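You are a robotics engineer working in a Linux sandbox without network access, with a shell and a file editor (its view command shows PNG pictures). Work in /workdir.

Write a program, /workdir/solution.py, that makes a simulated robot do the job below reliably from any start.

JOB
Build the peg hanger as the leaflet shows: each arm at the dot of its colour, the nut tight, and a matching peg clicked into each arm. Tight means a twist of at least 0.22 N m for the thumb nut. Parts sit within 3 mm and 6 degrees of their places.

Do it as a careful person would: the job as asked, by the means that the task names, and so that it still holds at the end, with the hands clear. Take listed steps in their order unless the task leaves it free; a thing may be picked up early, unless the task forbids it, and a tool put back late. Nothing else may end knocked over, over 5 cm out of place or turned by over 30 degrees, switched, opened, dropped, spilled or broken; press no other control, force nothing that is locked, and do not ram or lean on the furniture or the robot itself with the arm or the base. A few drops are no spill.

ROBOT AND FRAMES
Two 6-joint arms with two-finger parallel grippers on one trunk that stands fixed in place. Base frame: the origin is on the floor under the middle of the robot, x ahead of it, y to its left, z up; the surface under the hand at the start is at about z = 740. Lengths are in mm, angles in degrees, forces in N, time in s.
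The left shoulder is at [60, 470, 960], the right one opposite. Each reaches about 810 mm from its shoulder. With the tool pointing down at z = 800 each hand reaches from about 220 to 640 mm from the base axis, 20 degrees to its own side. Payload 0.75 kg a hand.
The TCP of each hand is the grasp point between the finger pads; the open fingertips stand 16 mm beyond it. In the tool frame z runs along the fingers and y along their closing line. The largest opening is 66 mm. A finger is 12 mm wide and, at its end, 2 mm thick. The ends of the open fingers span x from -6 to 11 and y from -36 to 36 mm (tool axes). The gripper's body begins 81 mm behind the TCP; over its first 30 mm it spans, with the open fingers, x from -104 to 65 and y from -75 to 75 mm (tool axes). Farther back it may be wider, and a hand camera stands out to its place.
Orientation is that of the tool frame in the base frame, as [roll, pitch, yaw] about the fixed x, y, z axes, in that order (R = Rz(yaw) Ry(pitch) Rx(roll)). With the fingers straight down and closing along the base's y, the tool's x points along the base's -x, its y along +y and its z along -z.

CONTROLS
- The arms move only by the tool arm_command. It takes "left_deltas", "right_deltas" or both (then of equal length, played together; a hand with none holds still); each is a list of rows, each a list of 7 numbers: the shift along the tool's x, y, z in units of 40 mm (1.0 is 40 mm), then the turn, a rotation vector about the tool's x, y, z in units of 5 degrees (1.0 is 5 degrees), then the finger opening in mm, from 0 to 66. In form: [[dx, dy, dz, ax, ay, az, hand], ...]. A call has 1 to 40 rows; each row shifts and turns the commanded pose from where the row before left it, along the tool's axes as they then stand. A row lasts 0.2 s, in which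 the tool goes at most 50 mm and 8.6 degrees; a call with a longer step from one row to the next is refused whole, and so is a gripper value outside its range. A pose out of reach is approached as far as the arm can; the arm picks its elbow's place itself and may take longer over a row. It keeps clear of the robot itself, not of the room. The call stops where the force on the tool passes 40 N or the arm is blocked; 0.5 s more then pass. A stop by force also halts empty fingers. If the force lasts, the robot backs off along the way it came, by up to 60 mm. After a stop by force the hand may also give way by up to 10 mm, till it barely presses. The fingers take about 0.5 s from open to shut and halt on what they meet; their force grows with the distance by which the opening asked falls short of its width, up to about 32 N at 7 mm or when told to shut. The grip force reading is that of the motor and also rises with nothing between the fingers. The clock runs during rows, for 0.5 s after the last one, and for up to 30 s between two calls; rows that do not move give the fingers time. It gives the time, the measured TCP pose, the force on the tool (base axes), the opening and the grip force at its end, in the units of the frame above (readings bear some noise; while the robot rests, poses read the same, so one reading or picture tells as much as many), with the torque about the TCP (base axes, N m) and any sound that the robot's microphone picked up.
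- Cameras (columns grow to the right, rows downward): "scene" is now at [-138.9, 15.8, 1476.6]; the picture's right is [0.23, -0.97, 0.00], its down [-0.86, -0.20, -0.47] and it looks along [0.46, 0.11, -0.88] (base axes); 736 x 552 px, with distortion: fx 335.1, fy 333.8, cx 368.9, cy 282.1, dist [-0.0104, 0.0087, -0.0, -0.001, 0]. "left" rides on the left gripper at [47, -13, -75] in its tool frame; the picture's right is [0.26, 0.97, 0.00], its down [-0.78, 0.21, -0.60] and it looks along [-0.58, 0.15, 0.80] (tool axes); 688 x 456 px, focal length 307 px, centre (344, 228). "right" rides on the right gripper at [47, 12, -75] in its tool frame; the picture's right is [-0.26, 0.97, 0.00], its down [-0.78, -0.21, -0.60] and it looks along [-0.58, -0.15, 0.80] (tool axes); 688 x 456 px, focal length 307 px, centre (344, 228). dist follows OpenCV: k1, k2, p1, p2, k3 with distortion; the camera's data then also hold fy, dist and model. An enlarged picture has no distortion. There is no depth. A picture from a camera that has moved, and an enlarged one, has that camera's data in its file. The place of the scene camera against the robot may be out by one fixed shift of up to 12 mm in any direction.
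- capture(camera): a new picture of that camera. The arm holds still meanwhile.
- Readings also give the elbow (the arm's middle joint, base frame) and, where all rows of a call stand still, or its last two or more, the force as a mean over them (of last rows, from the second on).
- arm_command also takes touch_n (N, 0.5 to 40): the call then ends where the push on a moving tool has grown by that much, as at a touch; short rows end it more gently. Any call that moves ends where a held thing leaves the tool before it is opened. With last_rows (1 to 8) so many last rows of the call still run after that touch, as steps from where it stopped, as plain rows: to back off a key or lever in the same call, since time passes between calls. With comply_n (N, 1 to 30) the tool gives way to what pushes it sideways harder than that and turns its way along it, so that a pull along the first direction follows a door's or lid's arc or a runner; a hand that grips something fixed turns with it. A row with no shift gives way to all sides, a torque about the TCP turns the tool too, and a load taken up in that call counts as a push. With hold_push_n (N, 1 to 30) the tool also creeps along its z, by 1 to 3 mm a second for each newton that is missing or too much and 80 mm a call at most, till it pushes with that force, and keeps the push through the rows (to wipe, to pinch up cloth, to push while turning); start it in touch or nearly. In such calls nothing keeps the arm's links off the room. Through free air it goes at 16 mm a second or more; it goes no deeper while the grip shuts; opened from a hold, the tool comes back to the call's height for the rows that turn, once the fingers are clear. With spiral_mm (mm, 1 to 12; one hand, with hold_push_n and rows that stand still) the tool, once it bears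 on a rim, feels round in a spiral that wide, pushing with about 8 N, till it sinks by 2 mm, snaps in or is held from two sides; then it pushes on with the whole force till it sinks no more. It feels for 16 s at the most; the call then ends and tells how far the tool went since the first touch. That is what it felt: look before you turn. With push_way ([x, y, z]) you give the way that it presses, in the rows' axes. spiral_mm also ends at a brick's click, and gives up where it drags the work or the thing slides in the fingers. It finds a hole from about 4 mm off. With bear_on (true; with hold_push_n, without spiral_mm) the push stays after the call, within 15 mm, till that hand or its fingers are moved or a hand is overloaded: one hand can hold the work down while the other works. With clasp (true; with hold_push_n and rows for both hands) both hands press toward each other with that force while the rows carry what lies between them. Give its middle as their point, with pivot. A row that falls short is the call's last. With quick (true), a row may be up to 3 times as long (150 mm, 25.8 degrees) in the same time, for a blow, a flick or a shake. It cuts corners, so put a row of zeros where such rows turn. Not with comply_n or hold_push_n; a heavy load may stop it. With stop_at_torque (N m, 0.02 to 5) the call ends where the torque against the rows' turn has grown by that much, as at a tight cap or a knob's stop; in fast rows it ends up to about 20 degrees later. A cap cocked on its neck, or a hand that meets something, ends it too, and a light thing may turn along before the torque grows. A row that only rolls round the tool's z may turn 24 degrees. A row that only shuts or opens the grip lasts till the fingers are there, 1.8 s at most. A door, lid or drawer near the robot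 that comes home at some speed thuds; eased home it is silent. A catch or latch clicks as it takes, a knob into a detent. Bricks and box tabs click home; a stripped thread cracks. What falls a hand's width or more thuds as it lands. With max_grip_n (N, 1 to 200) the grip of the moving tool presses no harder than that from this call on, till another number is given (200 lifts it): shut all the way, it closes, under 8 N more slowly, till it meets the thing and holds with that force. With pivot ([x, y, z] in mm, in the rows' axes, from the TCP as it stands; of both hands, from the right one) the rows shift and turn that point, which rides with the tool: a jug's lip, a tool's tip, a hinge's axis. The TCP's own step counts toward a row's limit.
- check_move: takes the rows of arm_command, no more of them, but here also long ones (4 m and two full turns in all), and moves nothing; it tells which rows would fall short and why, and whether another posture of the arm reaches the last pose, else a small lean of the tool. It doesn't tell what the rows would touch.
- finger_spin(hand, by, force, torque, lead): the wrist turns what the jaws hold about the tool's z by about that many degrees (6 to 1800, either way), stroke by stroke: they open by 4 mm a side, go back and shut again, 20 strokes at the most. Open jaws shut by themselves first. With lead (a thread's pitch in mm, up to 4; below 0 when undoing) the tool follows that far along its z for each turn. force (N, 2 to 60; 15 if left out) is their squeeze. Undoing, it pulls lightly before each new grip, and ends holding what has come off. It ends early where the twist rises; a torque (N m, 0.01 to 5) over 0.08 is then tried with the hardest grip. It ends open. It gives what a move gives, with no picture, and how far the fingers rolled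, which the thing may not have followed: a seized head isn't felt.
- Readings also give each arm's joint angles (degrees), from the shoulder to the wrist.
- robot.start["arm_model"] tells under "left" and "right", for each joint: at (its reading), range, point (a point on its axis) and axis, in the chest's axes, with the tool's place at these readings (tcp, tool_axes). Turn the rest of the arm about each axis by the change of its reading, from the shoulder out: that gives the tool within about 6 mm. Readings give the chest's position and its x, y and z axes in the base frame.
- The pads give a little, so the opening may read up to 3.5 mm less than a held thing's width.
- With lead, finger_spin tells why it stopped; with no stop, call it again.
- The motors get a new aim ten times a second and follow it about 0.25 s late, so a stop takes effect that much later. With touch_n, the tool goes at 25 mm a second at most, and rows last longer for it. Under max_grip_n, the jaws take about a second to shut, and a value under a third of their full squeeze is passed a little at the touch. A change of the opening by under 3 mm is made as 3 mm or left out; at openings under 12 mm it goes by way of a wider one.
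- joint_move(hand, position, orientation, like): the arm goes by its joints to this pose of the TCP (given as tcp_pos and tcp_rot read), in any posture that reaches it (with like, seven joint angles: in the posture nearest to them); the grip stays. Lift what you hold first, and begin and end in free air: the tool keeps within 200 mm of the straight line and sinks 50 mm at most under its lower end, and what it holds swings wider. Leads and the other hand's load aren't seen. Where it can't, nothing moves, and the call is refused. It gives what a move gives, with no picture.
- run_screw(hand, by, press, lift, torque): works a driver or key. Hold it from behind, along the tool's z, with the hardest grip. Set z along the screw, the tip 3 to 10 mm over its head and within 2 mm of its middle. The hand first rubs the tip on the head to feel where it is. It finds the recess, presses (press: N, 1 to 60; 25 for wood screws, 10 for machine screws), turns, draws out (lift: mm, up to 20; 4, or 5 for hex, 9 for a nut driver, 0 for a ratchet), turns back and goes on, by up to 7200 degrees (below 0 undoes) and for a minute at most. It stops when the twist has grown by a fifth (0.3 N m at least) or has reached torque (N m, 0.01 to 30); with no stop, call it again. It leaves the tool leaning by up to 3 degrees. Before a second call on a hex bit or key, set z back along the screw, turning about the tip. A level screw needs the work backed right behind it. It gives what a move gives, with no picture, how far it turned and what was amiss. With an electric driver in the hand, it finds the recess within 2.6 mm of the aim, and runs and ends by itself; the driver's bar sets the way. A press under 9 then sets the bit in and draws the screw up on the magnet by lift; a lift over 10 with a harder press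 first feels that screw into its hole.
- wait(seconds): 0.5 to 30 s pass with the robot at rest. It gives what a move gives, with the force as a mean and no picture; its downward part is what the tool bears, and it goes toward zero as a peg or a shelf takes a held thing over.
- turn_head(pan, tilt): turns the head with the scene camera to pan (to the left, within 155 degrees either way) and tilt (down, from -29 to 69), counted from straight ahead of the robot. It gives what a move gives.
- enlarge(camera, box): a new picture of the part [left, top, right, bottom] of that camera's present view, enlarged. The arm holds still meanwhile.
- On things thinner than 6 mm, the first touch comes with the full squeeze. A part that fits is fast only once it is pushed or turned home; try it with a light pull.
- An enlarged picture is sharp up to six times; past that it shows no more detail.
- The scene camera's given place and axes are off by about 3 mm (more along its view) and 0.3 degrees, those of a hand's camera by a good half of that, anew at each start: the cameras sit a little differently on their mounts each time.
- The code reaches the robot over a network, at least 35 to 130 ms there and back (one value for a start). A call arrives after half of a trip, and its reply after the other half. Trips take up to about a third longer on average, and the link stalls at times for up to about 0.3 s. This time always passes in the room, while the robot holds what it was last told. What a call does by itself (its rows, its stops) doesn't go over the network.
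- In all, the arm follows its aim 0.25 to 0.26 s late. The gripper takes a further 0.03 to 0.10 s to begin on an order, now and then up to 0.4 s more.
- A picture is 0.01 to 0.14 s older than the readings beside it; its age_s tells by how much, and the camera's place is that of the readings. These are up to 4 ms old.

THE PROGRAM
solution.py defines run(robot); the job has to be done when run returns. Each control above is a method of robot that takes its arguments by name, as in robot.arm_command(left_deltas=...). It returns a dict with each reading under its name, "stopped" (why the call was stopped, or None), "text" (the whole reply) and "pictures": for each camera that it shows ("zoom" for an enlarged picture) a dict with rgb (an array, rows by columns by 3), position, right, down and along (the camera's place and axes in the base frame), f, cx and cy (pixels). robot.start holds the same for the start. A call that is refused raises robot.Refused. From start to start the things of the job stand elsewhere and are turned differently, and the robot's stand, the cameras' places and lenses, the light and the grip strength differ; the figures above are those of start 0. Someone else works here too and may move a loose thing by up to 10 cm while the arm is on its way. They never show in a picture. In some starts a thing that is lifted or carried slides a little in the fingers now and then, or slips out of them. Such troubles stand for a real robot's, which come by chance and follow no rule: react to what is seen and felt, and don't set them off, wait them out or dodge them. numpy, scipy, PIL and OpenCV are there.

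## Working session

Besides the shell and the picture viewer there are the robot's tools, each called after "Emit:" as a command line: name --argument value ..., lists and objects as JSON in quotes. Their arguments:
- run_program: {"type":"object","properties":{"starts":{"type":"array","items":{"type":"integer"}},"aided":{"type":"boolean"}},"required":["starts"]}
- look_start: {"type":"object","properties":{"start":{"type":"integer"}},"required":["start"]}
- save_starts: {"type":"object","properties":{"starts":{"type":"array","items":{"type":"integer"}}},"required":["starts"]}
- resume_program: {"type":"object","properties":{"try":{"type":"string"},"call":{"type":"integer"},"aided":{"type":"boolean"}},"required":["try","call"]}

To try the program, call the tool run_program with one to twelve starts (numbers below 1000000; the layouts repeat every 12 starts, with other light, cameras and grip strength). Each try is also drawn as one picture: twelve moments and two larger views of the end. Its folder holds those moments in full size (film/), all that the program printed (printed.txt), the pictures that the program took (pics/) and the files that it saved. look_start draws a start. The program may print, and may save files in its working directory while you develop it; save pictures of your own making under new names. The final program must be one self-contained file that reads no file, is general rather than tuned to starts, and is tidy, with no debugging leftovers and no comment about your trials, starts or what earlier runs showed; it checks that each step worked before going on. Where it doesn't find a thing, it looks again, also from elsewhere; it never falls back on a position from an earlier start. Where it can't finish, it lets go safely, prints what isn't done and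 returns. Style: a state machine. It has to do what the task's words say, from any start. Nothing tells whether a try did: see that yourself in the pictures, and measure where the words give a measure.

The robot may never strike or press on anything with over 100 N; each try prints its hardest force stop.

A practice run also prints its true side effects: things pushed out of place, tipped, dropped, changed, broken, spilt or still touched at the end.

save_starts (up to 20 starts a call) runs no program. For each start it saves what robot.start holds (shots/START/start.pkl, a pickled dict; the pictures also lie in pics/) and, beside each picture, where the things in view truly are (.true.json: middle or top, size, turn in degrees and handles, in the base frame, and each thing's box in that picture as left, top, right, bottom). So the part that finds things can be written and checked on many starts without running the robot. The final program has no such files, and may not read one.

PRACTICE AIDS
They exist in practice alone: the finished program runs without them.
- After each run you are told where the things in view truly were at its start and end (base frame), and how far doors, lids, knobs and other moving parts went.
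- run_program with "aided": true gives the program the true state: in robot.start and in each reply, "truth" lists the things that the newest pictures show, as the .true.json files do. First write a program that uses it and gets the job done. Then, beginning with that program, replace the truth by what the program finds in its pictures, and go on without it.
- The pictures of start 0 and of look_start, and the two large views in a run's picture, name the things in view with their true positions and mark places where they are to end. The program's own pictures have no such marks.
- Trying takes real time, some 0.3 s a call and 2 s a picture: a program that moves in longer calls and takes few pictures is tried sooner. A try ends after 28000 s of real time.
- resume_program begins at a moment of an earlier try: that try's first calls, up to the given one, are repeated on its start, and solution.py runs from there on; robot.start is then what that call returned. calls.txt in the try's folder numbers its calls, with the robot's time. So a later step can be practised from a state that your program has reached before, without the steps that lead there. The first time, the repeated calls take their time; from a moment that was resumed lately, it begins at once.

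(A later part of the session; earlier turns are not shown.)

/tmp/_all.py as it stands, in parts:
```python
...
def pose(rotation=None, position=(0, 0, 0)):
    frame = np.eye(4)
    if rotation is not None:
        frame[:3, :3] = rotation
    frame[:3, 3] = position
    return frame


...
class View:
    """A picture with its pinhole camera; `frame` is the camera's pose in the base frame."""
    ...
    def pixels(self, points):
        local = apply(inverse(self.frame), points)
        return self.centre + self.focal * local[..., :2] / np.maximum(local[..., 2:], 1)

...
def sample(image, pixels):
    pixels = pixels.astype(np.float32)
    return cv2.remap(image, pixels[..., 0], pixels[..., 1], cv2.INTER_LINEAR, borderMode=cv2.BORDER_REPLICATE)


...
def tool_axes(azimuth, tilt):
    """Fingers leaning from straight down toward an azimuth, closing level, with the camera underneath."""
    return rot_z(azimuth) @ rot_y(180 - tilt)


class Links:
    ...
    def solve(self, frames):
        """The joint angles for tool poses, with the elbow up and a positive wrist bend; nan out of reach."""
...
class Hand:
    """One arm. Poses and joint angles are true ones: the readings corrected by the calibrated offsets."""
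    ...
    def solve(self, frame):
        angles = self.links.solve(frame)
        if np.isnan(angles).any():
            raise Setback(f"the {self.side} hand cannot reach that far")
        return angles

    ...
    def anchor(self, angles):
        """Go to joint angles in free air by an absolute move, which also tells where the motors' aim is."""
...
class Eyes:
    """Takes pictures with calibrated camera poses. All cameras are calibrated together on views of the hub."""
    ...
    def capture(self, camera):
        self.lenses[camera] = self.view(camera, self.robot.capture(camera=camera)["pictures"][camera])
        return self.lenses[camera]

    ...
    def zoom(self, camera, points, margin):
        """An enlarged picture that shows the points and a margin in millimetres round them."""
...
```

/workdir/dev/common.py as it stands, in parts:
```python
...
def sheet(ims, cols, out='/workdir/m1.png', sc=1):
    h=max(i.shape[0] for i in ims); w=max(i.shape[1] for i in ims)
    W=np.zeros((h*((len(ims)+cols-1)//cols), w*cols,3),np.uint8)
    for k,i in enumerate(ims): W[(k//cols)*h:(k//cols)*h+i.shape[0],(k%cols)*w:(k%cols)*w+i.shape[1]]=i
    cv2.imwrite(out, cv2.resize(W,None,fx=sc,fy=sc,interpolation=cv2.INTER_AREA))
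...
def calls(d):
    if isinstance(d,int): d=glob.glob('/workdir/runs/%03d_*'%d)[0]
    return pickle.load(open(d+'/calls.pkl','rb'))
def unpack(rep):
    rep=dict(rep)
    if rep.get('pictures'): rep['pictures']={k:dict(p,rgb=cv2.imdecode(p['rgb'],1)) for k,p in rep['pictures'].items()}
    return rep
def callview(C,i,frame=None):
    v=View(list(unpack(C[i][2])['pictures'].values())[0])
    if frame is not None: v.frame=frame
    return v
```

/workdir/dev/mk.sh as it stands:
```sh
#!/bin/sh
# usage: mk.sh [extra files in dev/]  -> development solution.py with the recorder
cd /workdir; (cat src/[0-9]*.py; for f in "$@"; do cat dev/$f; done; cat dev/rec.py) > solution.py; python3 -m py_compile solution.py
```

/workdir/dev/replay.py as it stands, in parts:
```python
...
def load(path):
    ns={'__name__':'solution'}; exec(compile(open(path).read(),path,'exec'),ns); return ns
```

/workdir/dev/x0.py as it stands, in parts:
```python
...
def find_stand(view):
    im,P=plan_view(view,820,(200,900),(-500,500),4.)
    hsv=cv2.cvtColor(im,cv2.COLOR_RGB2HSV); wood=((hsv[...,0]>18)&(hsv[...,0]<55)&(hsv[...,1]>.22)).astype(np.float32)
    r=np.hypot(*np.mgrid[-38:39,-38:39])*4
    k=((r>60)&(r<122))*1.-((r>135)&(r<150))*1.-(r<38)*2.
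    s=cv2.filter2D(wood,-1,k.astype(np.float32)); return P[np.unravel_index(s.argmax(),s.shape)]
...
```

View /workdir/m1.png

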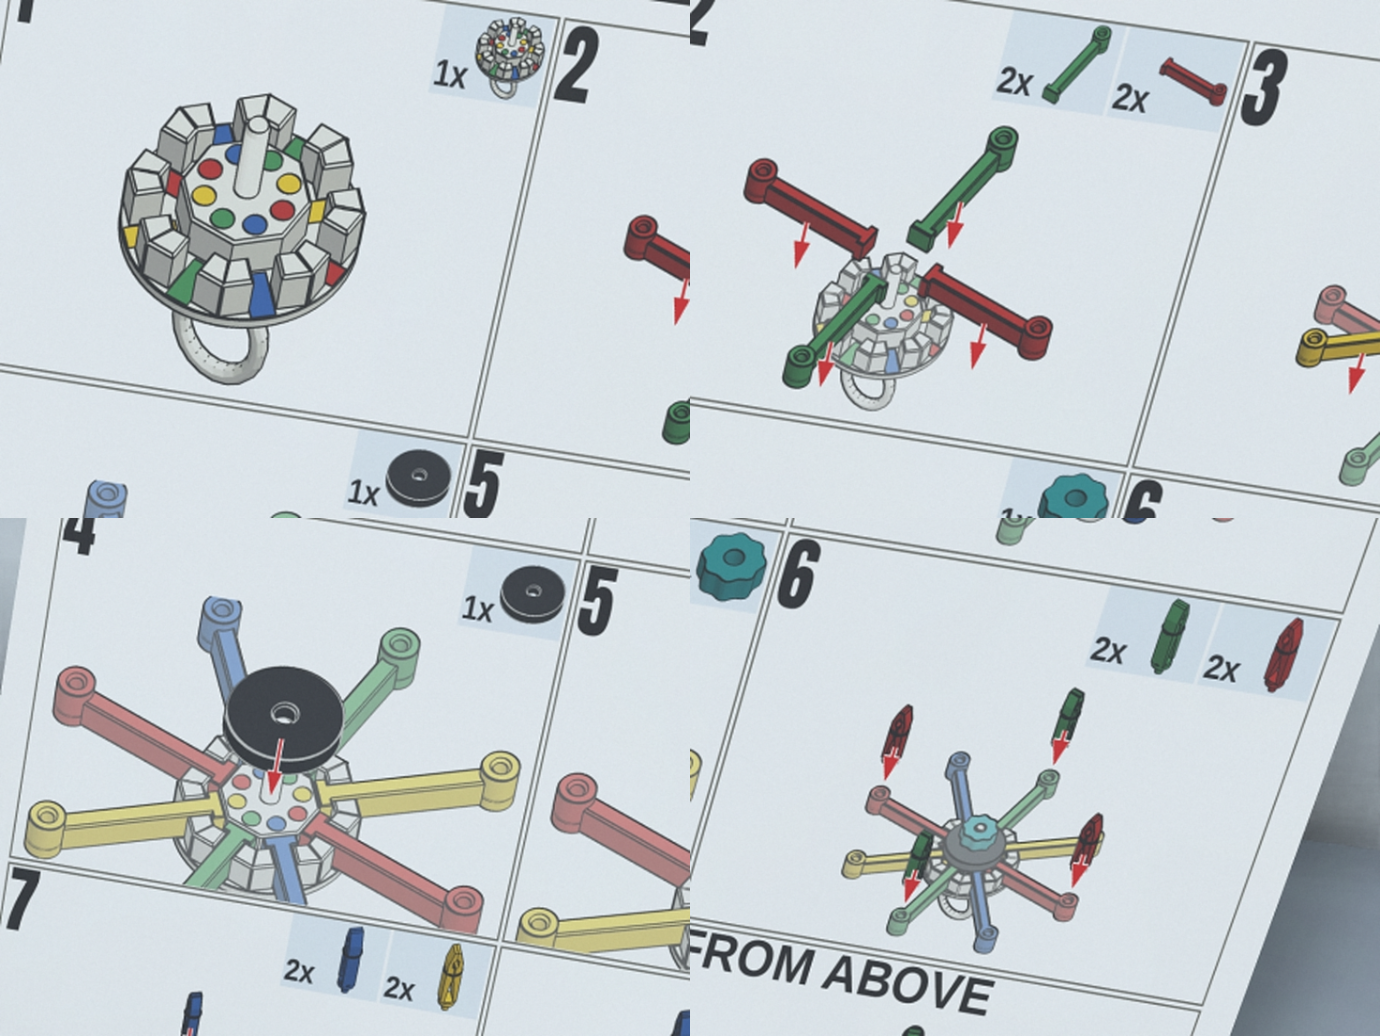

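```bash
cd /workdir/dev; ls ../shots; cat > v13.py <<'E'
from common import *
ims=[]
for k in range(12):
    st=pickle.load(open(f'../shots/{k}/start.pkl','rb')); v=View(st['pictures']['scene'])
    X,Y=np.meshgrid(np.arange(1000,180,-2.8),np.arange(600,-600,-2.8),indexing='ij'); P=np.stack([X,Y,0*X+740],-1)
    im=sample(v.rgb,v.pixels(P))[:,:,::-1].astype(np.uint8).copy(); cv2.putText(im,str(k),(5,20),0,.7,(0,0,255),2); ims.append(im)
sheet(ims,4)
E
python3 v13.py
```

```text
0
1
10
11
2
3
4
5
6
7
8
9
```

View /workdir/m1.png

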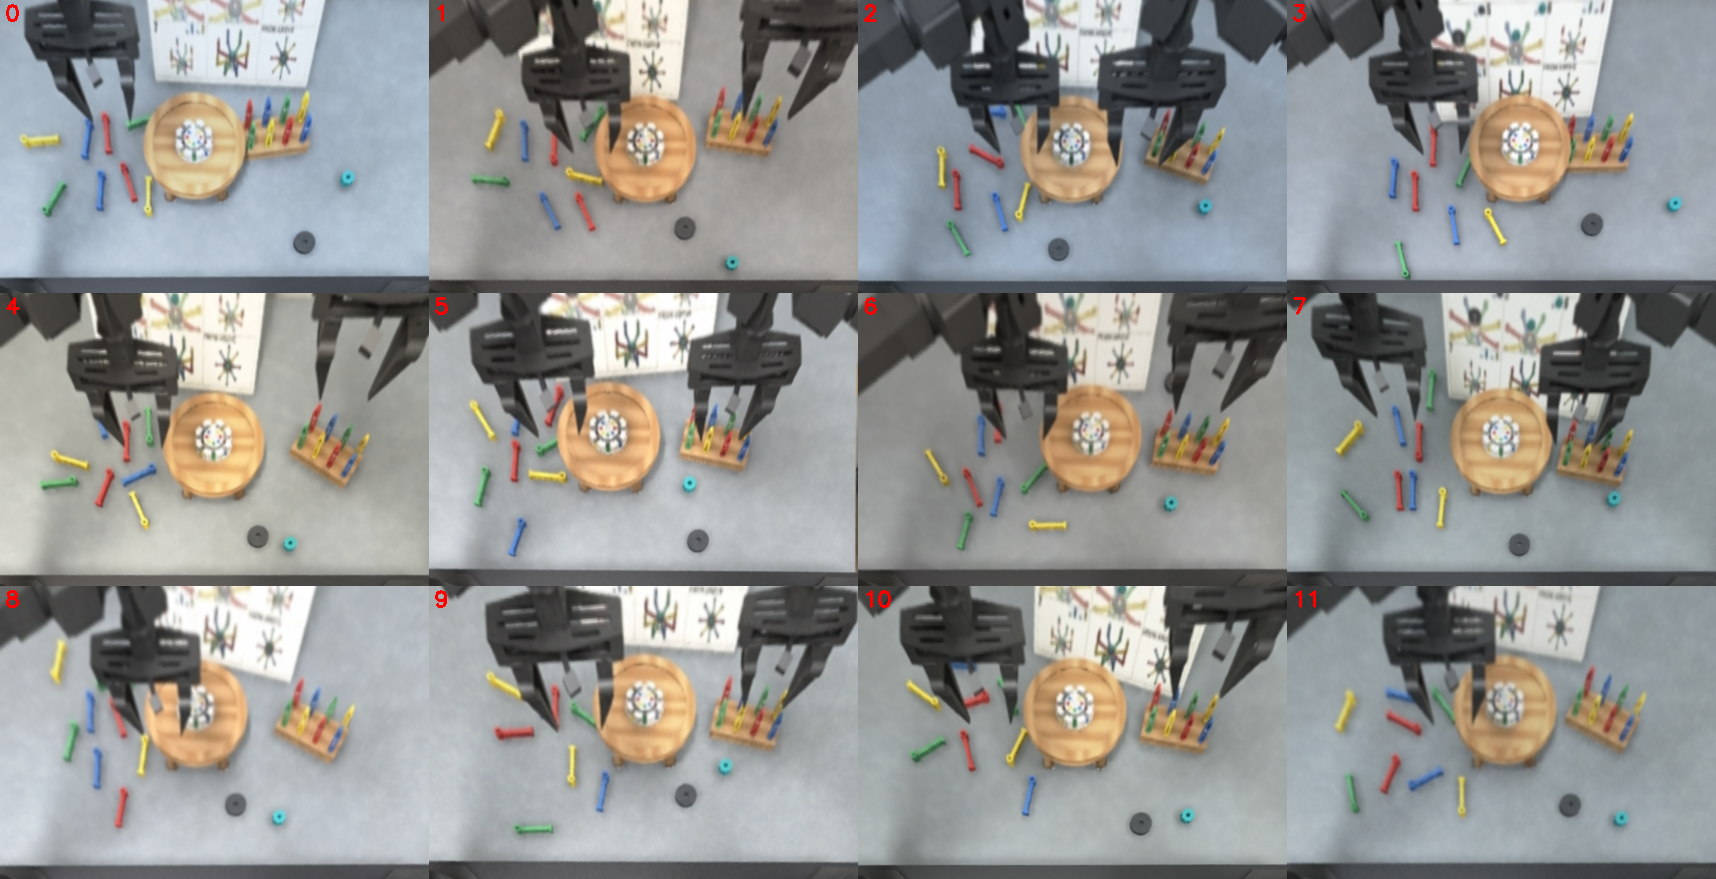

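```bash
cd /workdir; cat > dev/e7.py <<'E'
def run(robot):
    hands={s:Hand(robot,s) for s in('left','right')}; eyes=Eyes(robot,hands)
    for H in hands.values(): H.anchor(H.links.solve(pose(tool_axes(0,25),[310,-470*H.links.sign,1000])))
    robot.turn_head(pan=0,tilt=48)
    s=eyes.capture('scene'); X=find_stand(s)
    v=eyes.zoom('scene',X[None],50)
    for sg in (1,-1):
        eyes.zoom('scene',np.array([[230,-30*sg,740],[230,520*sg,740],[830,-30*sg,740],[830,560*sg,740]]),0)
E
dev/mk.sh x0.py e7.py
```

```text
(no output)
```

Emit:
run_program --starts '[12,13,14,15,16,17,18,19,20,21,22,23]' --aided true

```text
start 12: the program ran to its end; ended at 6 s after 7 calls; force stops 0; side effects: none; picture: runs/010_start12/film.png
truly, at the start (base frame, mm): hanger arm middle [618.0, 296.0, 749.0], turned 5.0 degrees; hanger arm middle [444.0, 181.0, 749.0], turned 179.0 degrees; hanger arm middle [438.0, 443.0, 749.0], turned 150.0 degrees; hanger arm middle [603.0, 351.0, 749.0], turned -8.0 degrees; hanger arm middle [482.0, 236.0, 749.0], turned 18.0 degrees; hanger arm middle [600.0, 480.0, 749.0], turned 94.0 degrees; hanger arm middle [655.0, 192.0, 749.0], turned -72.0 degrees; hanger arm middle [460.0, 314.0, 749.0], turned -4.0 degrees; clamping disc middle [316.0, -251.0, 744.0], turned -135.0 degrees; swivel peg middle [579.0, -193.0, 785.0], turned -82.0 degrees; swivel peg middle [641.0, -233.0, 785.0], turned -82.0 degrees; swivel peg middle [566.0, -98.0, 785.0], turned -82.0 degrees; swivel peg middle [628.0, -138.0, 785.0], turned -82.0 degrees; swivel peg middle [622.0, -90.0, 785.0], turned -82.0 degrees; swivel peg middle [573.0, -145.0, 785.0], turned -82.0 degrees; swivel peg middle [635.0, -186.0, 785.0], turned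 -82.0 degrees
truly, at the end (base frame, mm): hanger arm middle [618.0, 296.0, 749.0], turned 5.0 degrees; hanger arm middle [444.0, 181.0, 749.0], turned 179.0 degrees; hanger arm middle [438.0, 443.0, 749.0], turned 150.0 degrees; hanger arm middle [603.0, 351.0, 749.0], turned -8.0 degrees; hanger arm middle [482.0, 236.0, 749.0], turned 18.0 degrees; hanger arm middle [600.0, 480.0, 749.0], turned 94.0 degrees; hanger arm middle [655.0, 192.0, 749.0], turned -72.0 degrees; hanger arm middle [460.0, 314.0, 749.0], turned -4.0 degrees; clamping disc middle [316.0, -251.0, 744.0], turned -135.0 degrees; swivel peg middle [579.0, -193.0, 785.0], turned -82.0 degrees; swivel peg middle [641.0, -233.0, 785.0], turned -82.0 degrees; swivel peg middle [566.0, -98.0, 785.0], turned -82.0 degrees; swivel peg middle [628.0, -138.0, 785.0], turned -82.0 degrees; swivel peg middle [622.0, -90.0, 785.0], turned -82.0 degrees; swivel peg middle [573.0, -145.0, 785.0], turned -82.0 degrees; swivel peg middle [635.0, -186.0, 785.0], turned -82.0 degrees
real time 15

start 13: the program ran to its end; ended at 6 s after 7 calls; force stops 0; side effects: none; picture: runs/010_start13/film.png
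truly, at the start (base frame, mm): hanger arm middle [588.0, 250.0, 749.0], turned 180.0 degrees; hanger arm middle [500.0, 166.0, 749.0], turned 76.0 degrees; hanger arm middle [493.0, 426.0, 749.0], turned -95.0 degrees; hanger arm middle [600.0, 332.0, 749.0], turned 1.0 degrees; hanger arm middle [405.0, 165.0, 749.0], turned 24.0 degrees; hanger arm middle [629.0, 414.0, 749.0], turned -21.0 degrees; hanger arm middle [648.0, 144.0, 749.0], turned -37.0 degrees; hanger arm middle [407.0, 263.0, 749.0], turned 26.0 degrees; clamping disc middle [362.0, -113.0, 744.0], turned 29.0 degrees; swivel peg middle [590.0, -282.0, 785.0], turned -99.0 degrees; swivel peg middle [638.0, -338.0, 785.0], turned -99.0 degrees; swivel peg middle [605.0, -187.0, 785.0], turned -99.0 degrees; swivel peg middle [653.0, -244.0, 785.0], turned -99.0 degrees; swivel peg middle [660.0, -196.0, 785.0], turned -99.0 degrees; swivel peg middle [597.0, -235.0, 785.0], turned -99.0 degrees; swivel peg middle [645.0, -291.0, 785.0], turned -99.0 degrees
truly, at the end (base frame, mm): hanger arm middle [588.0, 250.0, 749.0], turned 180.0 degrees; hanger arm middle [500.0, 166.0, 749.0], turned 76.0 degrees; hanger arm middle [493.0, 426.0, 749.0], turned -95.0 degrees; hanger arm middle [600.0, 332.0, 749.0], turned 1.0 degrees; hanger arm middle [405.0, 165.0, 749.0], turned 24.0 degrees; hanger arm middle [629.0, 414.0, 749.0], turned -21.0 degrees; hanger arm middle [648.0, 144.0, 749.0], turned -37.0 degrees; hanger arm middle [407.0, 263.0, 749.0], turned 26.0 degrees; clamping disc middle [362.0, -113.0, 744.0], turned 29.0 degrees; swivel peg middle [590.0, -282.0, 785.0], turned -99.0 degrees; swivel peg middle [638.0, -338.0, 785.0], turned -99.0 degrees; swivel peg middle [605.0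, -187.0, 785.0], turned -99.0 degrees; swivel peg middle [653.0, -244.0, 785.0], turned -99.0 degrees; swivel peg middle [660.0, -196.0, 785.0], turned -99.0 degrees; swivel peg middle [597.0, -235.0, 785.0], turned -99.0 degrees; swivel peg middle [645.0, -291.0, 785.0], turned -99.0 degrees
real time 14

start 14: the program ran to its end; ended at 6 s after 7 calls; force stops 0; side effects: none; picture: runs/010_start14/film.png
truly, at the start (base frame, mm): hanger arm middle [558.0, 231.0, 749.0], turned -117.0 degrees; hanger arm middle [433.0, 131.0, 749.0], turned 164.0 degrees; hanger arm middle [331.0, 308.0, 749.0], turned 30.0 degrees; hanger arm middle [683.0, 229.0, 749.0], turned -95.0 degrees; hanger arm middle [464.0, 313.0, 749.0], turned 3.0 degrees; hanger arm middle [524.0, 353.0, 749.0], turned 0.0 degrees; hanger arm middle [647.0, 130.0, 749.0], turned -161.0 degrees; hanger arm middle [405.0, 195.0, 749.0], turned 16.0 degrees; clamping disc middle [304.0, 34.0, 744.0], turned 112.0 degrees; swivel peg middle [523.0, -316.0, 785.0], turned -109.0 degrees; swivel peg middle [561.0, -380.0, 785.0], turned -109.0 degrees; swivel peg middle [554.0, -226.0, 785.0], turned -109.0 degrees; swivel peg middle [592.0, -289.0, 785.0], turned -109.0 degrees; swivel peg middle [607.0, -244.0, 785.0], turned -109.0 degrees; swivel peg middle [539.0, -271.0, 785.0], turned -109.0 degrees; swivel peg middle [576.0, -334.0, 785.0], turned -109.0 degrees
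truly, at the end (base frame, mm): hanger arm middle [558.0, 231.0, 749.0], turned -117.0 degrees; hanger arm middle [433.0, 131.0, 749.0], turned 164.0 degrees; hanger arm middle [331.0, 308.0, 749.0], turned 30.0 degrees; hanger arm middle [683.0, 229.0, 749.0], turned -95.0 degrees; hanger arm middle [464.0, 313.0, 749.0], turned 3.0 degrees; hanger arm middle [524.0, 353.0, 749.0], turned 0.0 degrees; hanger arm middle [647.0, 130.0, 749.0], turned -161.0 degrees; hanger arm middle [405.0, 195.0, 749.0], turned 16.0 degrees; clamping disc middle [304.0, 34.0, 744.0], turned 112.0 degrees; swivel peg middle [523.0, -316.0, 785.0], turned -109.0 degrees; swivel peg middle [561.0, -380.0, 785.0], turned -109.0 degrees; swivel peg middle [554.0, -226.0, 785.0], turned -109.0 degrees; swivel peg middle [592.0, -289.0, 785.0], turned -109.0 degrees; swivel peg middle [607.0, -244.0, 785.0], turned -109.0 degrees; swivel peg middle [539.0, -271.0, 785.0], turned -109.0 degrees; swivel peg middle [576.0, -334.0, 785.0], turned -109.0 degrees
real time 15

start 15: the program ran to its end; ended at 5 s after 7 calls; force stops 0; side effects: none; picture: runs/010_start15/film.png
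truly, at the start (base frame, mm): hanger arm middle [583.0, 184.0, 749.0], turned -2.0 degrees; hanger arm middle [361.0, 14.0, 749.0], turned 28.0 degrees; hanger arm middle [269.0, 269.0, 749.0], turned -166.0 degrees; hanger arm middle [495.0, 293.0, 749.0], turned -5.0 degrees; hanger arm middle [459.0, 234.0, 749.0], turned 1.0 degrees; hanger arm middle [742.0, 320.0, 749.0], turned -141.0 degrees; hanger arm middle [522.0, 95.0, 749.0], turned -24.0 degrees; hanger arm middle [366.0, 128.0, 749.0], turned 8.0 degrees; clamping disc middle [371.0, -255.0, 744.0], turned 102.0 degrees; swivel peg middle [536.0, -281.0, 785.0], turned -89.0 degrees; swivel peg middle [593.0, -328.0, 785.0], turned -89.0 degrees; swivel peg middle [535.0, -185.0, 785.0], turned -89.0 degrees; swivel peg middle [591.0, -232.0, 785.0], turned -89.0 degrees; swivel peg middle [590.0, -184.0, 785.0], turned -89.0 degrees; swivel peg middle [535.0, -233.0, 785.0], turned -89.0 degrees; swivel peg middle [592.0, -280.0, 785.0], turned -89.0 degrees
truly, at the end (base frame, mm): hanger arm middle [583.0, 184.0, 749.0], turned -2.0 degrees; hanger arm middle [361.0, 14.0, 749.0], turned 28.0 degrees; hanger arm middle [269.0, 269.0, 749.0], turned -166.0 degrees; hanger arm middle [495.0, 293.0, 749.0], turned -5.0 degrees; hanger arm middle [459.0, 234.0, 749.0], turned 1.0 degrees; hanger arm middle [742.0, 320.0, 749.0], turned -141.0 degrees; hanger arm middle [522.0, 95.0, 749.0], turned -24.0 degrees; hanger arm middle [366.0, 128.0, 749.0], turned 8.0 degrees; clamping disc middle [371.0, -255.0, 744.0], turned 102.0 degrees; swivel peg middle [536.0, -281.0, 785.0], turned -89.0 degrees; swivel peg middle [593.0, -328.0, 785.0], turned -89.0 degrees; swivel peg middle [535.0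, -185.0, 785.0], turned -89.0 degrees; swivel peg middle [591.0, -232.0, 785.0], turned -89.0 degrees; swivel peg middle [590.0, -184.0, 785.0], turned -89.0 degrees; swivel peg middle [535.0, -233.0, 785.0], turned -89.0 degrees; swivel peg middle [592.0, -280.0, 785.0], turned -89.0 degrees
real time 13

start 16: the program ran to its end; ended at 6 s after 7 calls; force stops 0; side effects: none; picture: runs/010_start16/film.png
truly, at the start (base frame, mm): hanger arm middle [589.0, 242.0, 749.0], turned 0.0 degrees; hanger arm middle [398.0, 206.0, 749.0], turned -156.0 degrees; hanger arm middle [474.0, 429.0, 749.0], turned -83.0 degrees; hanger arm middle [653.0, 320.0, 749.0], turned 21.0 degrees; hanger arm middle [460.0, 302.0, 749.0], turned -21.0 degrees; hanger arm middle [535.0, 398.0, 749.0], turned 73.0 degrees; hanger arm middle [631.0, 179.0, 749.0], turned -176.0 degrees; hanger arm middle [496.0, 207.0, 749.0], turned -65.0 degrees; clamping disc middle [326.0, -124.0, 744.0], turned 106.0 degrees; swivel peg middle [514.0, -318.0, 785.0], turned -123.0 degrees; swivel peg middle [535.0, -388.0, 785.0], turned -123.0 degrees; swivel peg middle [565.0, -237.0, 785.0], turned -123.0 degrees; swivel peg middle [587.0, -308.0, 785.0], turned -123.0 degrees; swivel peg middle [613.0, -267.0, 785.0], turned -123.0 degrees; swivel peg middle [539.0, -277.0, 785.0], turned -123.0 degrees; swivel peg middle [561.0, -348.0, 785.0], turned -123.0 degrees
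truly, at the end (base frame, mm): hanger arm middle [589.0, 242.0, 749.0], turned 0.0 degrees; hanger arm middle [398.0, 206.0, 749.0], turned -156.0 degrees; hanger arm middle [474.0, 429.0, 749.0], turned -83.0 degrees; hanger arm middle [653.0, 320.0, 749.0], turned 21.0 degrees; hanger arm middle [460.0, 302.0, 749.0], turned -21.0 degrees; hanger arm middle [535.0, 398.0, 749.0], turned 73.0 degrees; hanger arm middle [631.0, 179.0, 749.0], turned -176.0 degrees; hanger arm middle [496.0, 207.0, 749.0], turned -65.0 degrees; clamping disc middle [326.0, -124.0, 744.0], turned 106.0 degrees; swivel peg middle [514.0, -318.0, 785.0], turned -123.0 degrees; swivel peg middle [535.0, -388.0, 785.0], turned -123.0 degrees; swivel peg middle [565.0, -237.0, 785.0], turned -123.0 degrees; swivel peg middle [587.0, -308.0, 785.0], turned -123.0 degrees; swivel peg middle [613.0, -267.0, 785.0], turned -123.0 degrees; swivel peg middle [539.0, -277.0, 785.0], turned -123.0 degrees; swivel peg middle [561.0, -348.0, 785.0], turned -123.0 degrees
real time 13

start 17: the program ran to its end; ended at 5 s after 7 calls; force stops 0; side effects: none; picture: runs/010_start17/film.png
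truly, at the start (base frame, mm): hanger arm middle [660.0, 254.0, 749.0], turned -21.0 degrees; hanger arm middle [471.0, 271.0, 749.0], turned -96.0 degrees; hanger arm middle [440.0, 450.0, 749.0], turned -15.0 degrees; hanger arm middle [635.0, 353.0, 749.0], turned -11.0 degrees; hanger arm middle [510.0, 361.0, 749.0], turned -4.0 degrees; hanger arm middle [618.0, 448.0, 749.0], turned 31.0 degrees; hanger arm middle [560.0, 258.0, 749.0], turned 121.0 degrees; hanger arm middle [304.0, 355.0, 749.0], turned -19.0 degrees; clamping disc middle [300.0, -142.0, 744.0], turned 105.0 degrees; swivel peg middle [524.0, -203.0, 785.0], turned -101.0 degrees; swivel peg middle [569.0, -261.0, 785.0], turned -101.0 degrees; swivel peg middle [543.0, -109.0, 785.0], turned -101.0 degrees; swivel peg middle [588.0, -167.0, 785.0], turned -101.0 degrees; swivel peg middle [598.0, -120.0, 785.0], turned -101.0 degrees; swivel peg middle [533.0, -156.0, 785.0], turned -101.0 degrees; swivel peg middle [579.0, -214.0, 785.0], turned -101.0 degrees
truly, at the end (base frame, mm): hanger arm middle [660.0, 254.0, 749.0], turned -21.0 degrees; hanger arm middle [471.0, 271.0, 749.0], turned -96.0 degrees; hanger arm middle [440.0, 450.0, 749.0], turned -15.0 degrees; hanger arm middle [635.0, 353.0, 749.0], turned -11.0 degrees; hanger arm middle [510.0, 361.0, 749.0], turned -4.0 degrees; hanger arm middle [618.0, 448.0, 749.0], turned 31.0 degrees; hanger arm middle [560.0, 258.0, 749.0], turned 121.0 degrees; hanger arm middle [304.0, 355.0, 749.0], turned -19.0 degrees; clamping disc middle [300.0, -142.0, 744.0], turned 105.0 degrees; swivel peg middle [524.0, -203.0, 785.0], turned -101.0 degrees; swivel peg middle [569.0, -261.0, 785.0], turned -101.0 degrees; swivel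 peg middle [543.0, -109.0, 785.0], turned -101.0 degrees; swivel peg middle [588.0, -167.0, 785.0], turned -101.0 degrees; swivel peg middle [598.0, -120.0, 785.0], turned -101.0 degrees; swivel peg middle [533.0, -156.0, 785.0], turned -101.0 degrees; swivel peg middle [579.0, -214.0, 785.0], turned -101.0 degrees
real time 13

start 18: the program ran to its end; ended at 6 s after 7 calls; force stops 0; side effects: none; picture: runs/010_start18/film.png
truly, at the start (base frame, mm): hanger arm middle [623.0, 200.0, 749.0], turned -2.0 degrees; hanger arm middle [337.0, 63.0, 749.0], turned 91.0 degrees; hanger arm middle [323.0, 292.0, 749.0], turned -16.0 degrees; hanger arm middle [586.0, 246.0, 749.0], turned 0.0 degrees; hanger arm middle [443.0, 270.0, 749.0], turned 22.0 degrees; hanger arm middle [498.0, 368.0, 749.0], turned -149.0 degrees; hanger arm middle [469.0, 100.0, 749.0], turned 139.0 degrees; hanger arm middle [416.0, 202.0, 749.0], turned -14.0 degrees; clamping disc middle [738.0, -294.0, 744.0], turned -58.0 degrees; swivel peg middle [508.0, -340.0, 785.0], turned -99.0 degrees; swivel peg middle [556.0, -395.0, 785.0], turned -99.0 degrees; swivel peg middle [522.0, -245.0, 785.0], turned -99.0 degrees; swivel peg middle [570.0, -301.0, 785.0], turned -99.0 degrees; swivel peg middle [578.0, -253.0, 785.0], turned -99.0 degrees; swivel peg middle [515.0, -292.0, 785.0], turned -99.0 degrees; swivel peg middle [563.0, -348.0, 785.0], turned -99.0 degrees
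truly, at the end (base frame, mm): hanger arm middle [623.0, 200.0, 749.0], turned -2.0 degrees; hanger arm middle [337.0, 63.0, 749.0], turned 91.0 degrees; hanger arm middle [323.0, 292.0, 749.0], turned -16.0 degrees; hanger arm middle [586.0, 246.0, 749.0], turned 0.0 degrees; hanger arm middle [443.0, 270.0, 749.0], turned 22.0 degrees; hanger arm middle [498.0, 368.0, 749.0], turned -149.0 degrees; hanger arm middle [469.0, 100.0, 749.0], turned 139.0 degrees; hanger arm middle [416.0, 202.0, 749.0], turned -14.0 degrees; clamping disc middle [738.0, -294.0, 744.0], turned -58.0 degrees; swivel peg middle [508.0, -340.0, 785.0], turned -99.0 degrees; swivel peg middle [556.0, -395.0, 785.0], turned -99.0 degrees; swivel peg middle [522.0, -245.0, 785.0], turned -99.0 degrees; swivel peg middle [570.0, -301.0, 785.0], turned -99.0 degrees; swivel peg middle [578.0, -253.0, 785.0], turned -99.0 degrees; swivel peg middle [515.0, -292.0, 785.0], turned -99.0 degrees; swivel peg middle [563.0, -348.0, 785.0], turned -99.0 degrees
real time 15

start 19: the program ran to its end; ended at 6 s after 7 calls; force stops 0; side effects: none; picture: runs/010_start19/film.png
truly, at the start (base frame, mm): hanger arm middle [578.0, 228.0, 749.0], turned 180.0 degrees; hanger arm middle [394.0, 164.0, 749.0], turned -5.0 degrees; hanger arm middle [401.0, 406.0, 749.0], turned -138.0 degrees; hanger arm middle [623.0, 284.0, 749.0], turned 13.0 degrees; hanger arm middle [442.0, 283.0, 749.0], turned 3.0 degrees; hanger arm middle [587.0, 420.0, 749.0], turned -40.0 degrees; hanger arm middle [723.0, 195.0, 749.0], turned -5.0 degrees; hanger arm middle [443.0, 245.0, 749.0], turned -1.0 degrees; clamping disc middle [295.0, -51.0, 744.0], turned 170.0 degrees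; swivel peg middle [489.0, -268.0, 785.0], turned -101.0 degrees; swivel peg middle [535.0, -327.0, 785.0], turned -101.0 degrees; swivel peg middle [508.0, -174.0, 785.0], turned -101.0 degrees; swivel peg middle [554.0, -232.0, 785.0], turned -101.0 degrees; swivel peg middle [563.0, -185.0, 785.0], turned -101.0 degrees; swivel peg middle [499.0, -221.0, 785.0], turned -101.0 degrees; swivel peg middle [544.0, -279.0, 785.0], turned -101.0 degrees
truly, at the end (base frame, mm): hanger arm middle [578.0, 228.0, 749.0], turned 180.0 degrees; hanger arm middle [394.0, 164.0, 749.0], turned -5.0 degrees; hanger arm middle [401.0, 406.0, 749.0], turned -138.0 degrees; hanger arm middle [623.0, 284.0, 749.0], turned 13.0 degrees; hanger arm middle [442.0, 283.0, 749.0], turned 3.0 degrees; hanger arm middle [587.0, 420.0, 749.0], turned -40.0 degrees; hanger arm middle [723.0, 195.0, 749.0], turned -5.0 degrees; hanger arm middle [443.0, 245.0, 749.0], turned -1.0 degrees; clamping disc middle [295.0, -51.0, 744.0], turned 170.0 degrees; swivel peg middle [489.0, -268.0, 785.0], turned -101.0 degrees; swivel peg middle [535.0, -327.0, 785.0], turned -101.0 degrees; swivel peg middle [508.0, -174.0, 785.0], turned -101.0 degrees; swivel peg middle [554.0, -232.0, 785.0], turned -101.0 degrees; swivel peg middle [563.0, -185.0, 785.0], turned -101.0 degrees; swivel peg middle [499.0, -221.0, 785.0], turned -101.0 degrees; swivel peg middle [544.0, -279.0, 785.0], turned -101.0 degrees
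real time 15

start 20: the program ran to its end; ended at 6 s after 7 calls; force stops 0; side effects: none; picture: runs/010_start20/film.png
truly, at the start (base frame, mm): hanger arm middle [623.0, 267.0, 749.0], turned 18.0 degrees; hanger arm middle [517.0, 198.0, 749.0], turned -8.0 degrees; hanger arm middle [558.0, 397.0, 749.0], turned -14.0 degrees; hanger arm middle [639.0, 344.0, 749.0], turned 0.0 degrees; hanger arm middle [376.0, 259.0, 749.0], turned -11.0 degrees; hanger arm middle [779.0, 431.0, 749.0], turned 169.0 degrees; hanger arm middle [717.0, 276.0, 749.0], turned 93.0 degrees; hanger arm middle [484.0, 325.0, 749.0], turned -2.0 degrees; clamping disc middle [386.0, -56.0, 744.0], turned 113.0 degrees; swivel peg middle [547.0, -271.0, 785.0], turned -119.0 degrees; swivel peg middle [573.0, -340.0, 785.0], turned -119.0 degrees; swivel peg middle [593.0, -186.0, 785.0], turned -119.0 degrees; swivel peg middle [619.0, -256.0, 785.0], turned -119.0 degrees; swivel peg middle [642.0, -213.0, 785.0], turned -119.0 degrees; swivel peg middle [570.0, -229.0, 785.0], turned -119.0 degrees; swivel peg middle [596.0, -298.0, 785.0], turned -119.0 degrees
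truly, at the end (base frame, mm): hanger arm middle [623.0, 267.0, 749.0], turned 18.0 degrees; hanger arm middle [517.0, 198.0, 749.0], turned -8.0 degrees; hanger arm middle [558.0, 397.0, 749.0], turned -14.0 degrees; hanger arm middle [639.0, 344.0, 749.0], turned 0.0 degrees; hanger arm middle [376.0, 259.0, 749.0], turned -11.0 degrees; hanger arm middle [779.0, 431.0, 749.0], turned 169.0 degrees; hanger arm middle [717.0, 276.0, 749.0], turned 93.0 degrees; hanger arm middle [484.0, 325.0, 749.0], turned -2.0 degrees; clamping disc middle [386.0, -56.0, 744.0], turned 113.0 degrees; swivel peg middle [547.0, -271.0, 785.0], turned -119.0 degrees; swivel peg middle [573.0, -340.0, 785.0], turned -119.0 degrees; swivel peg middle [593.0, -186.0, 785.0], turned -119.0 degrees; swivel peg middle [619.0, -256.0, 785.0], turned -119.0 degrees; swivel peg middle [642.0, -213.0, 785.0], turned -119.0 degrees; swivel peg middle [570.0, -229.0, 785.0], turned -119.0 degrees; swivel peg middle [596.0, -298.0, 785.0], turned -119.0 degrees
real time 14

start 21: the program ran to its end; ended at 6 s after 7 calls; force stops 0; side effects: none; picture: runs/010_start21/film.png
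truly, at the start (base frame, mm): hanger arm middle [639.0, 242.0, 749.0], turned 0.0 degrees; hanger arm middle [480.0, 196.0, 749.0], turned 178.0 degrees; hanger arm middle [307.0, 302.0, 749.0], turned 92.0 degrees; hanger arm middle [666.0, 281.0, 749.0], turned 6.0 degrees; hanger arm middle [570.0, 354.0, 749.0], turned 95.0 degrees; hanger arm middle [694.0, 378.0, 749.0], turned 62.0 degrees; hanger arm middle [613.0, 157.0, 749.0], turned 55.0 degrees; hanger arm middle [410.0, 113.0, 749.0], turned -11.0 degrees; clamping disc middle [403.0, -116.0, 744.0], turned 172.0 degrees; swivel peg middle [561.0, -294.0, 785.0], turned -103.0 degrees; swivel peg middle [605.0, -353.0, 785.0], turned -103.0 degrees; swivel peg middle [582.0, -201.0, 785.0], turned -103.0 degrees; swivel peg middle [626.0, -260.0, 785.0], turned -103.0 degrees; swivel peg middle [636.0, -213.0, 785.0], turned -103.0 degrees; swivel peg middle [571.0, -248.0, 785.0], turned -103.0 degrees; swivel peg middle [616.0, -307.0, 785.0], turned -103.0 degrees
truly, at the end (base frame, mm): hanger arm middle [639.0, 242.0, 749.0], turned 0.0 degrees; hanger arm middle [480.0, 196.0, 749.0], turned 178.0 degrees; hanger arm middle [307.0, 302.0, 749.0], turned 92.0 degrees; hanger arm middle [666.0, 281.0, 749.0], turned 6.0 degrees; hanger arm middle [570.0, 354.0, 749.0], turned 95.0 degrees; hanger arm middle [694.0, 378.0, 749.0], turned 62.0 degrees; hanger arm middle [613.0, 157.0, 749.0], turned 55.0 degrees; hanger arm middle [410.0, 113.0, 749.0], turned -11.0 degrees; clamping disc middle [403.0, -116.0, 744.0], turned 172.0 degrees; swivel peg middle [561.0, -294.0, 785.0], turned -103.0 degrees; swivel peg middle [605.0, -353.0, 785.0], turned -103.0 degrees; swivel peg middle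 [582.0, -201.0, 785.0], turned -103.0 degrees; swivel peg middle [626.0, -260.0, 785.0], turned -103.0 degrees; swivel peg middle [636.0, -213.0, 785.0], turned -103.0 degrees; swivel peg middle [571.0, -248.0, 785.0], turned -103.0 degrees; swivel peg middle [616.0, -307.0, 785.0], turned -103.0 degrees
real time 13

start 22: the program ran to its end; ended at 6 s after 7 calls; force stops 0; side effects: none; picture: runs/010_start22/film.png
truly, at the start (base frame, mm): hanger arm middle [662.0, 282.0, 749.0], turned -71.0 degrees; hanger arm middle [538.0, 157.0, 749.0], turned 154.0 degrees; hanger arm middle [533.0, 402.0, 749.0], turned 122.0 degrees; hanger arm middle [765.0, 321.0, 749.0], turned 86.0 degrees; hanger arm middle [528.0, 292.0, 749.0], turned 13.0 degrees; hanger arm middle [679.0, 412.0, 749.0], turned -127.0 degrees; hanger arm middle [676.0, 182.0, 749.0], turned -154.0 degrees; hanger arm middle [404.0, 124.0, 749.0], turned -13.0 degrees; clamping disc middle [329.0, -182.0, 744.0], turned -34.0 degrees; swivel peg middle [553.0, -293.0, 785.0], turned -101.0 degrees; swivel peg middle [598.0, -351.0, 785.0], turned -101.0 degrees; swivel peg middle [571.0, -199.0, 785.0], turned -101.0 degrees; swivel peg middle [617.0, -257.0, 785.0], turned -101.0 degrees; swivel peg middle [626.0, -210.0, 785.0], turned -101.0 degrees; swivel peg middle [562.0, -246.0, 785.0], turned -101.0 degrees; swivel peg middle [608.0, -304.0, 785.0], turned -101.0 degrees
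truly, at the end (base frame, mm): hanger arm middle [662.0, 282.0, 749.0], turned -71.0 degrees; hanger arm middle [538.0, 157.0, 749.0], turned 154.0 degrees; hanger arm middle [533.0, 402.0, 749.0], turned 122.0 degrees; hanger arm middle [765.0, 321.0, 749.0], turned 86.0 degrees; hanger arm middle [528.0, 292.0, 749.0], turned 13.0 degrees; hanger arm middle [679.0, 412.0, 749.0], turned -127.0 degrees; hanger arm middle [676.0, 182.0, 749.0], turned -154.0 degrees; hanger arm middle [404.0, 124.0, 749.0], turned -13.0 degrees; clamping disc middle [329.0, -182.0, 744.0], turned -34.0 degrees; swivel peg middle [553.0, -293.0, 785.0], turned -101.0 degrees; swivel peg middle [598.0, -351.0, 785.0], turned -101.0 degrees; swivel peg middle [571.0, -199.0, 785.0], turned -101.0 degrees; swivel peg middle [617.0, -257.0, 785.0], turned -101.0 degrees; swivel peg middle [626.0, -210.0, 785.0], turned -101.0 degrees; swivel peg middle [562.0, -246.0, 785.0], turned -101.0 degrees; swivel peg middle [608.0, -304.0, 785.0], turned -101.0 degrees
real time 16

start 23: the program ran to its end; ended at 5 s after 7 calls; force stops 0; side effects: none; picture: runs/010_start23/film.png
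truly, at the start (base frame, mm): hanger arm middle [602.0, 273.0, 749.0], turned -118.0 degrees; hanger arm middle [399.0, 115.0, 749.0], turned -179.0 degrees; hanger arm middle [409.0, 417.0, 749.0], turned -169.0 degrees; hanger arm middle [674.0, 272.0, 749.0], turned -105.0 degrees; hanger arm middle [461.0, 311.0, 749.0], turned -23.0 degrees; hanger arm middle [632.0, 434.0, 749.0], turned -22.0 degrees; hanger arm middle [649.0, 162.0, 749.0], turned 36.0 degrees; hanger arm middle [449.0, 216.0, 749.0], turned 118.0 degrees; clamping disc middle [379.0, -182.0, 744.0], turned 129.0 degrees; swivel peg middle [570.0, -276.0, 785.0], turned -118.0 degrees; swivel peg middle [597.0, -345.0, 785.0], turned -118.0 degrees; swivel peg middle [615.0, -191.0, 785.0], turned -118.0 degrees; swivel peg middle [642.0, -260.0, 785.0], turned -118.0 degrees; swivel peg middle [664.0, -217.0, 785.0], turned -118.0 degrees; swivel peg middle [592.0, -234.0, 785.0], turned -118.0 degrees; swivel peg middle [620.0, -302.0, 785.0], turned -118.0 degrees
truly, at the end (base frame, mm): hanger arm middle [602.0, 273.0, 749.0], turned -118.0 degrees; hanger arm middle [399.0, 115.0, 749.0], turned -179.0 degrees; hanger arm middle [409.0, 417.0, 749.0], turned -169.0 degrees; hanger arm middle [674.0, 272.0, 749.0], turned -105.0 degrees; hanger arm middle [461.0, 311.0, 749.0], turned -23.0 degrees; hanger arm middle [632.0, 434.0, 749.0], turned -22.0 degrees; hanger arm middle [649.0, 162.0, 749.0], turned 36.0 degrees; hanger arm middle [449.0, 216.0, 749.0], turned 118.0 degrees; clamping disc middle [379.0, -182.0, 744.0], turned 129.0 degrees; swivel peg middle [570.0, -276.0, 785.0], turned -118.0 degrees; swivel peg middle [597.0, -345.0, 785.0], turned -118.0 degrees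; swivel peg middle [615.0, -191.0, 785.0], turned -118.0 degrees; swivel peg middle [642.0, -260.0, 785.0], turned -118.0 degrees; swivel peg middle [664.0, -217.0, 785.0], turned -118.0 degrees; swivel peg middle [592.0, -234.0, 785.0], turned -118.0 degrees; swivel peg middle [620.0, -302.0, 785.0], turned -118.0 degrees
real time 14
```

```bash
cd /workdir/dev; cat > v14.py <<'E'
from common import *
ims=[]
for k in (12,13,15,18,20,22):
    C=calls(f'../runs/010_start{k}')
    ims.append(callview(C,6).rgb[:,:,::-1].astype(np.uint8))
for k in (12,15,18):
    C=calls(f'../runs/010_start{k}')
    ims.append(callview(C,7).rgb[:,:,::-1].astype(np.uint8))
sheet(ims,3,sc=.75)
print([c[0] for c in C], C[6][2].keys()); print(C[6][2]['truth'][:2] if isinstance(C[6][2]['truth'],list) else C[6][2]['truth'])
E
python3 v14.py | cut -c1-1200
```

```text
['start', 'joint_move', 'joint_move', 'turn_head', 'capture', 'enlarge', 'enlarge', 'enlarge'] dict_keys(['stopped', 'text', '2.81 times; it has an f, cx and cy of its own', 'truth', 'pictures'])
[{'name': 'hanger arm', 'centre': [623.0, 200.0, 749.0], 'size': [101.0, 19.0, 18.0], 'yaw': -2.0, 'tilt': 0, 'foot_top_z': [740.0, 758.0]}, {'name': 'hanger arm', 'centre': [337.0, 63.0, 749.0], 'size': [101.0, 19.0, 18.0], 'yaw': 91.0, 'tilt': 0, 'foot_top_z': [740.0, 758.0]}]
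```

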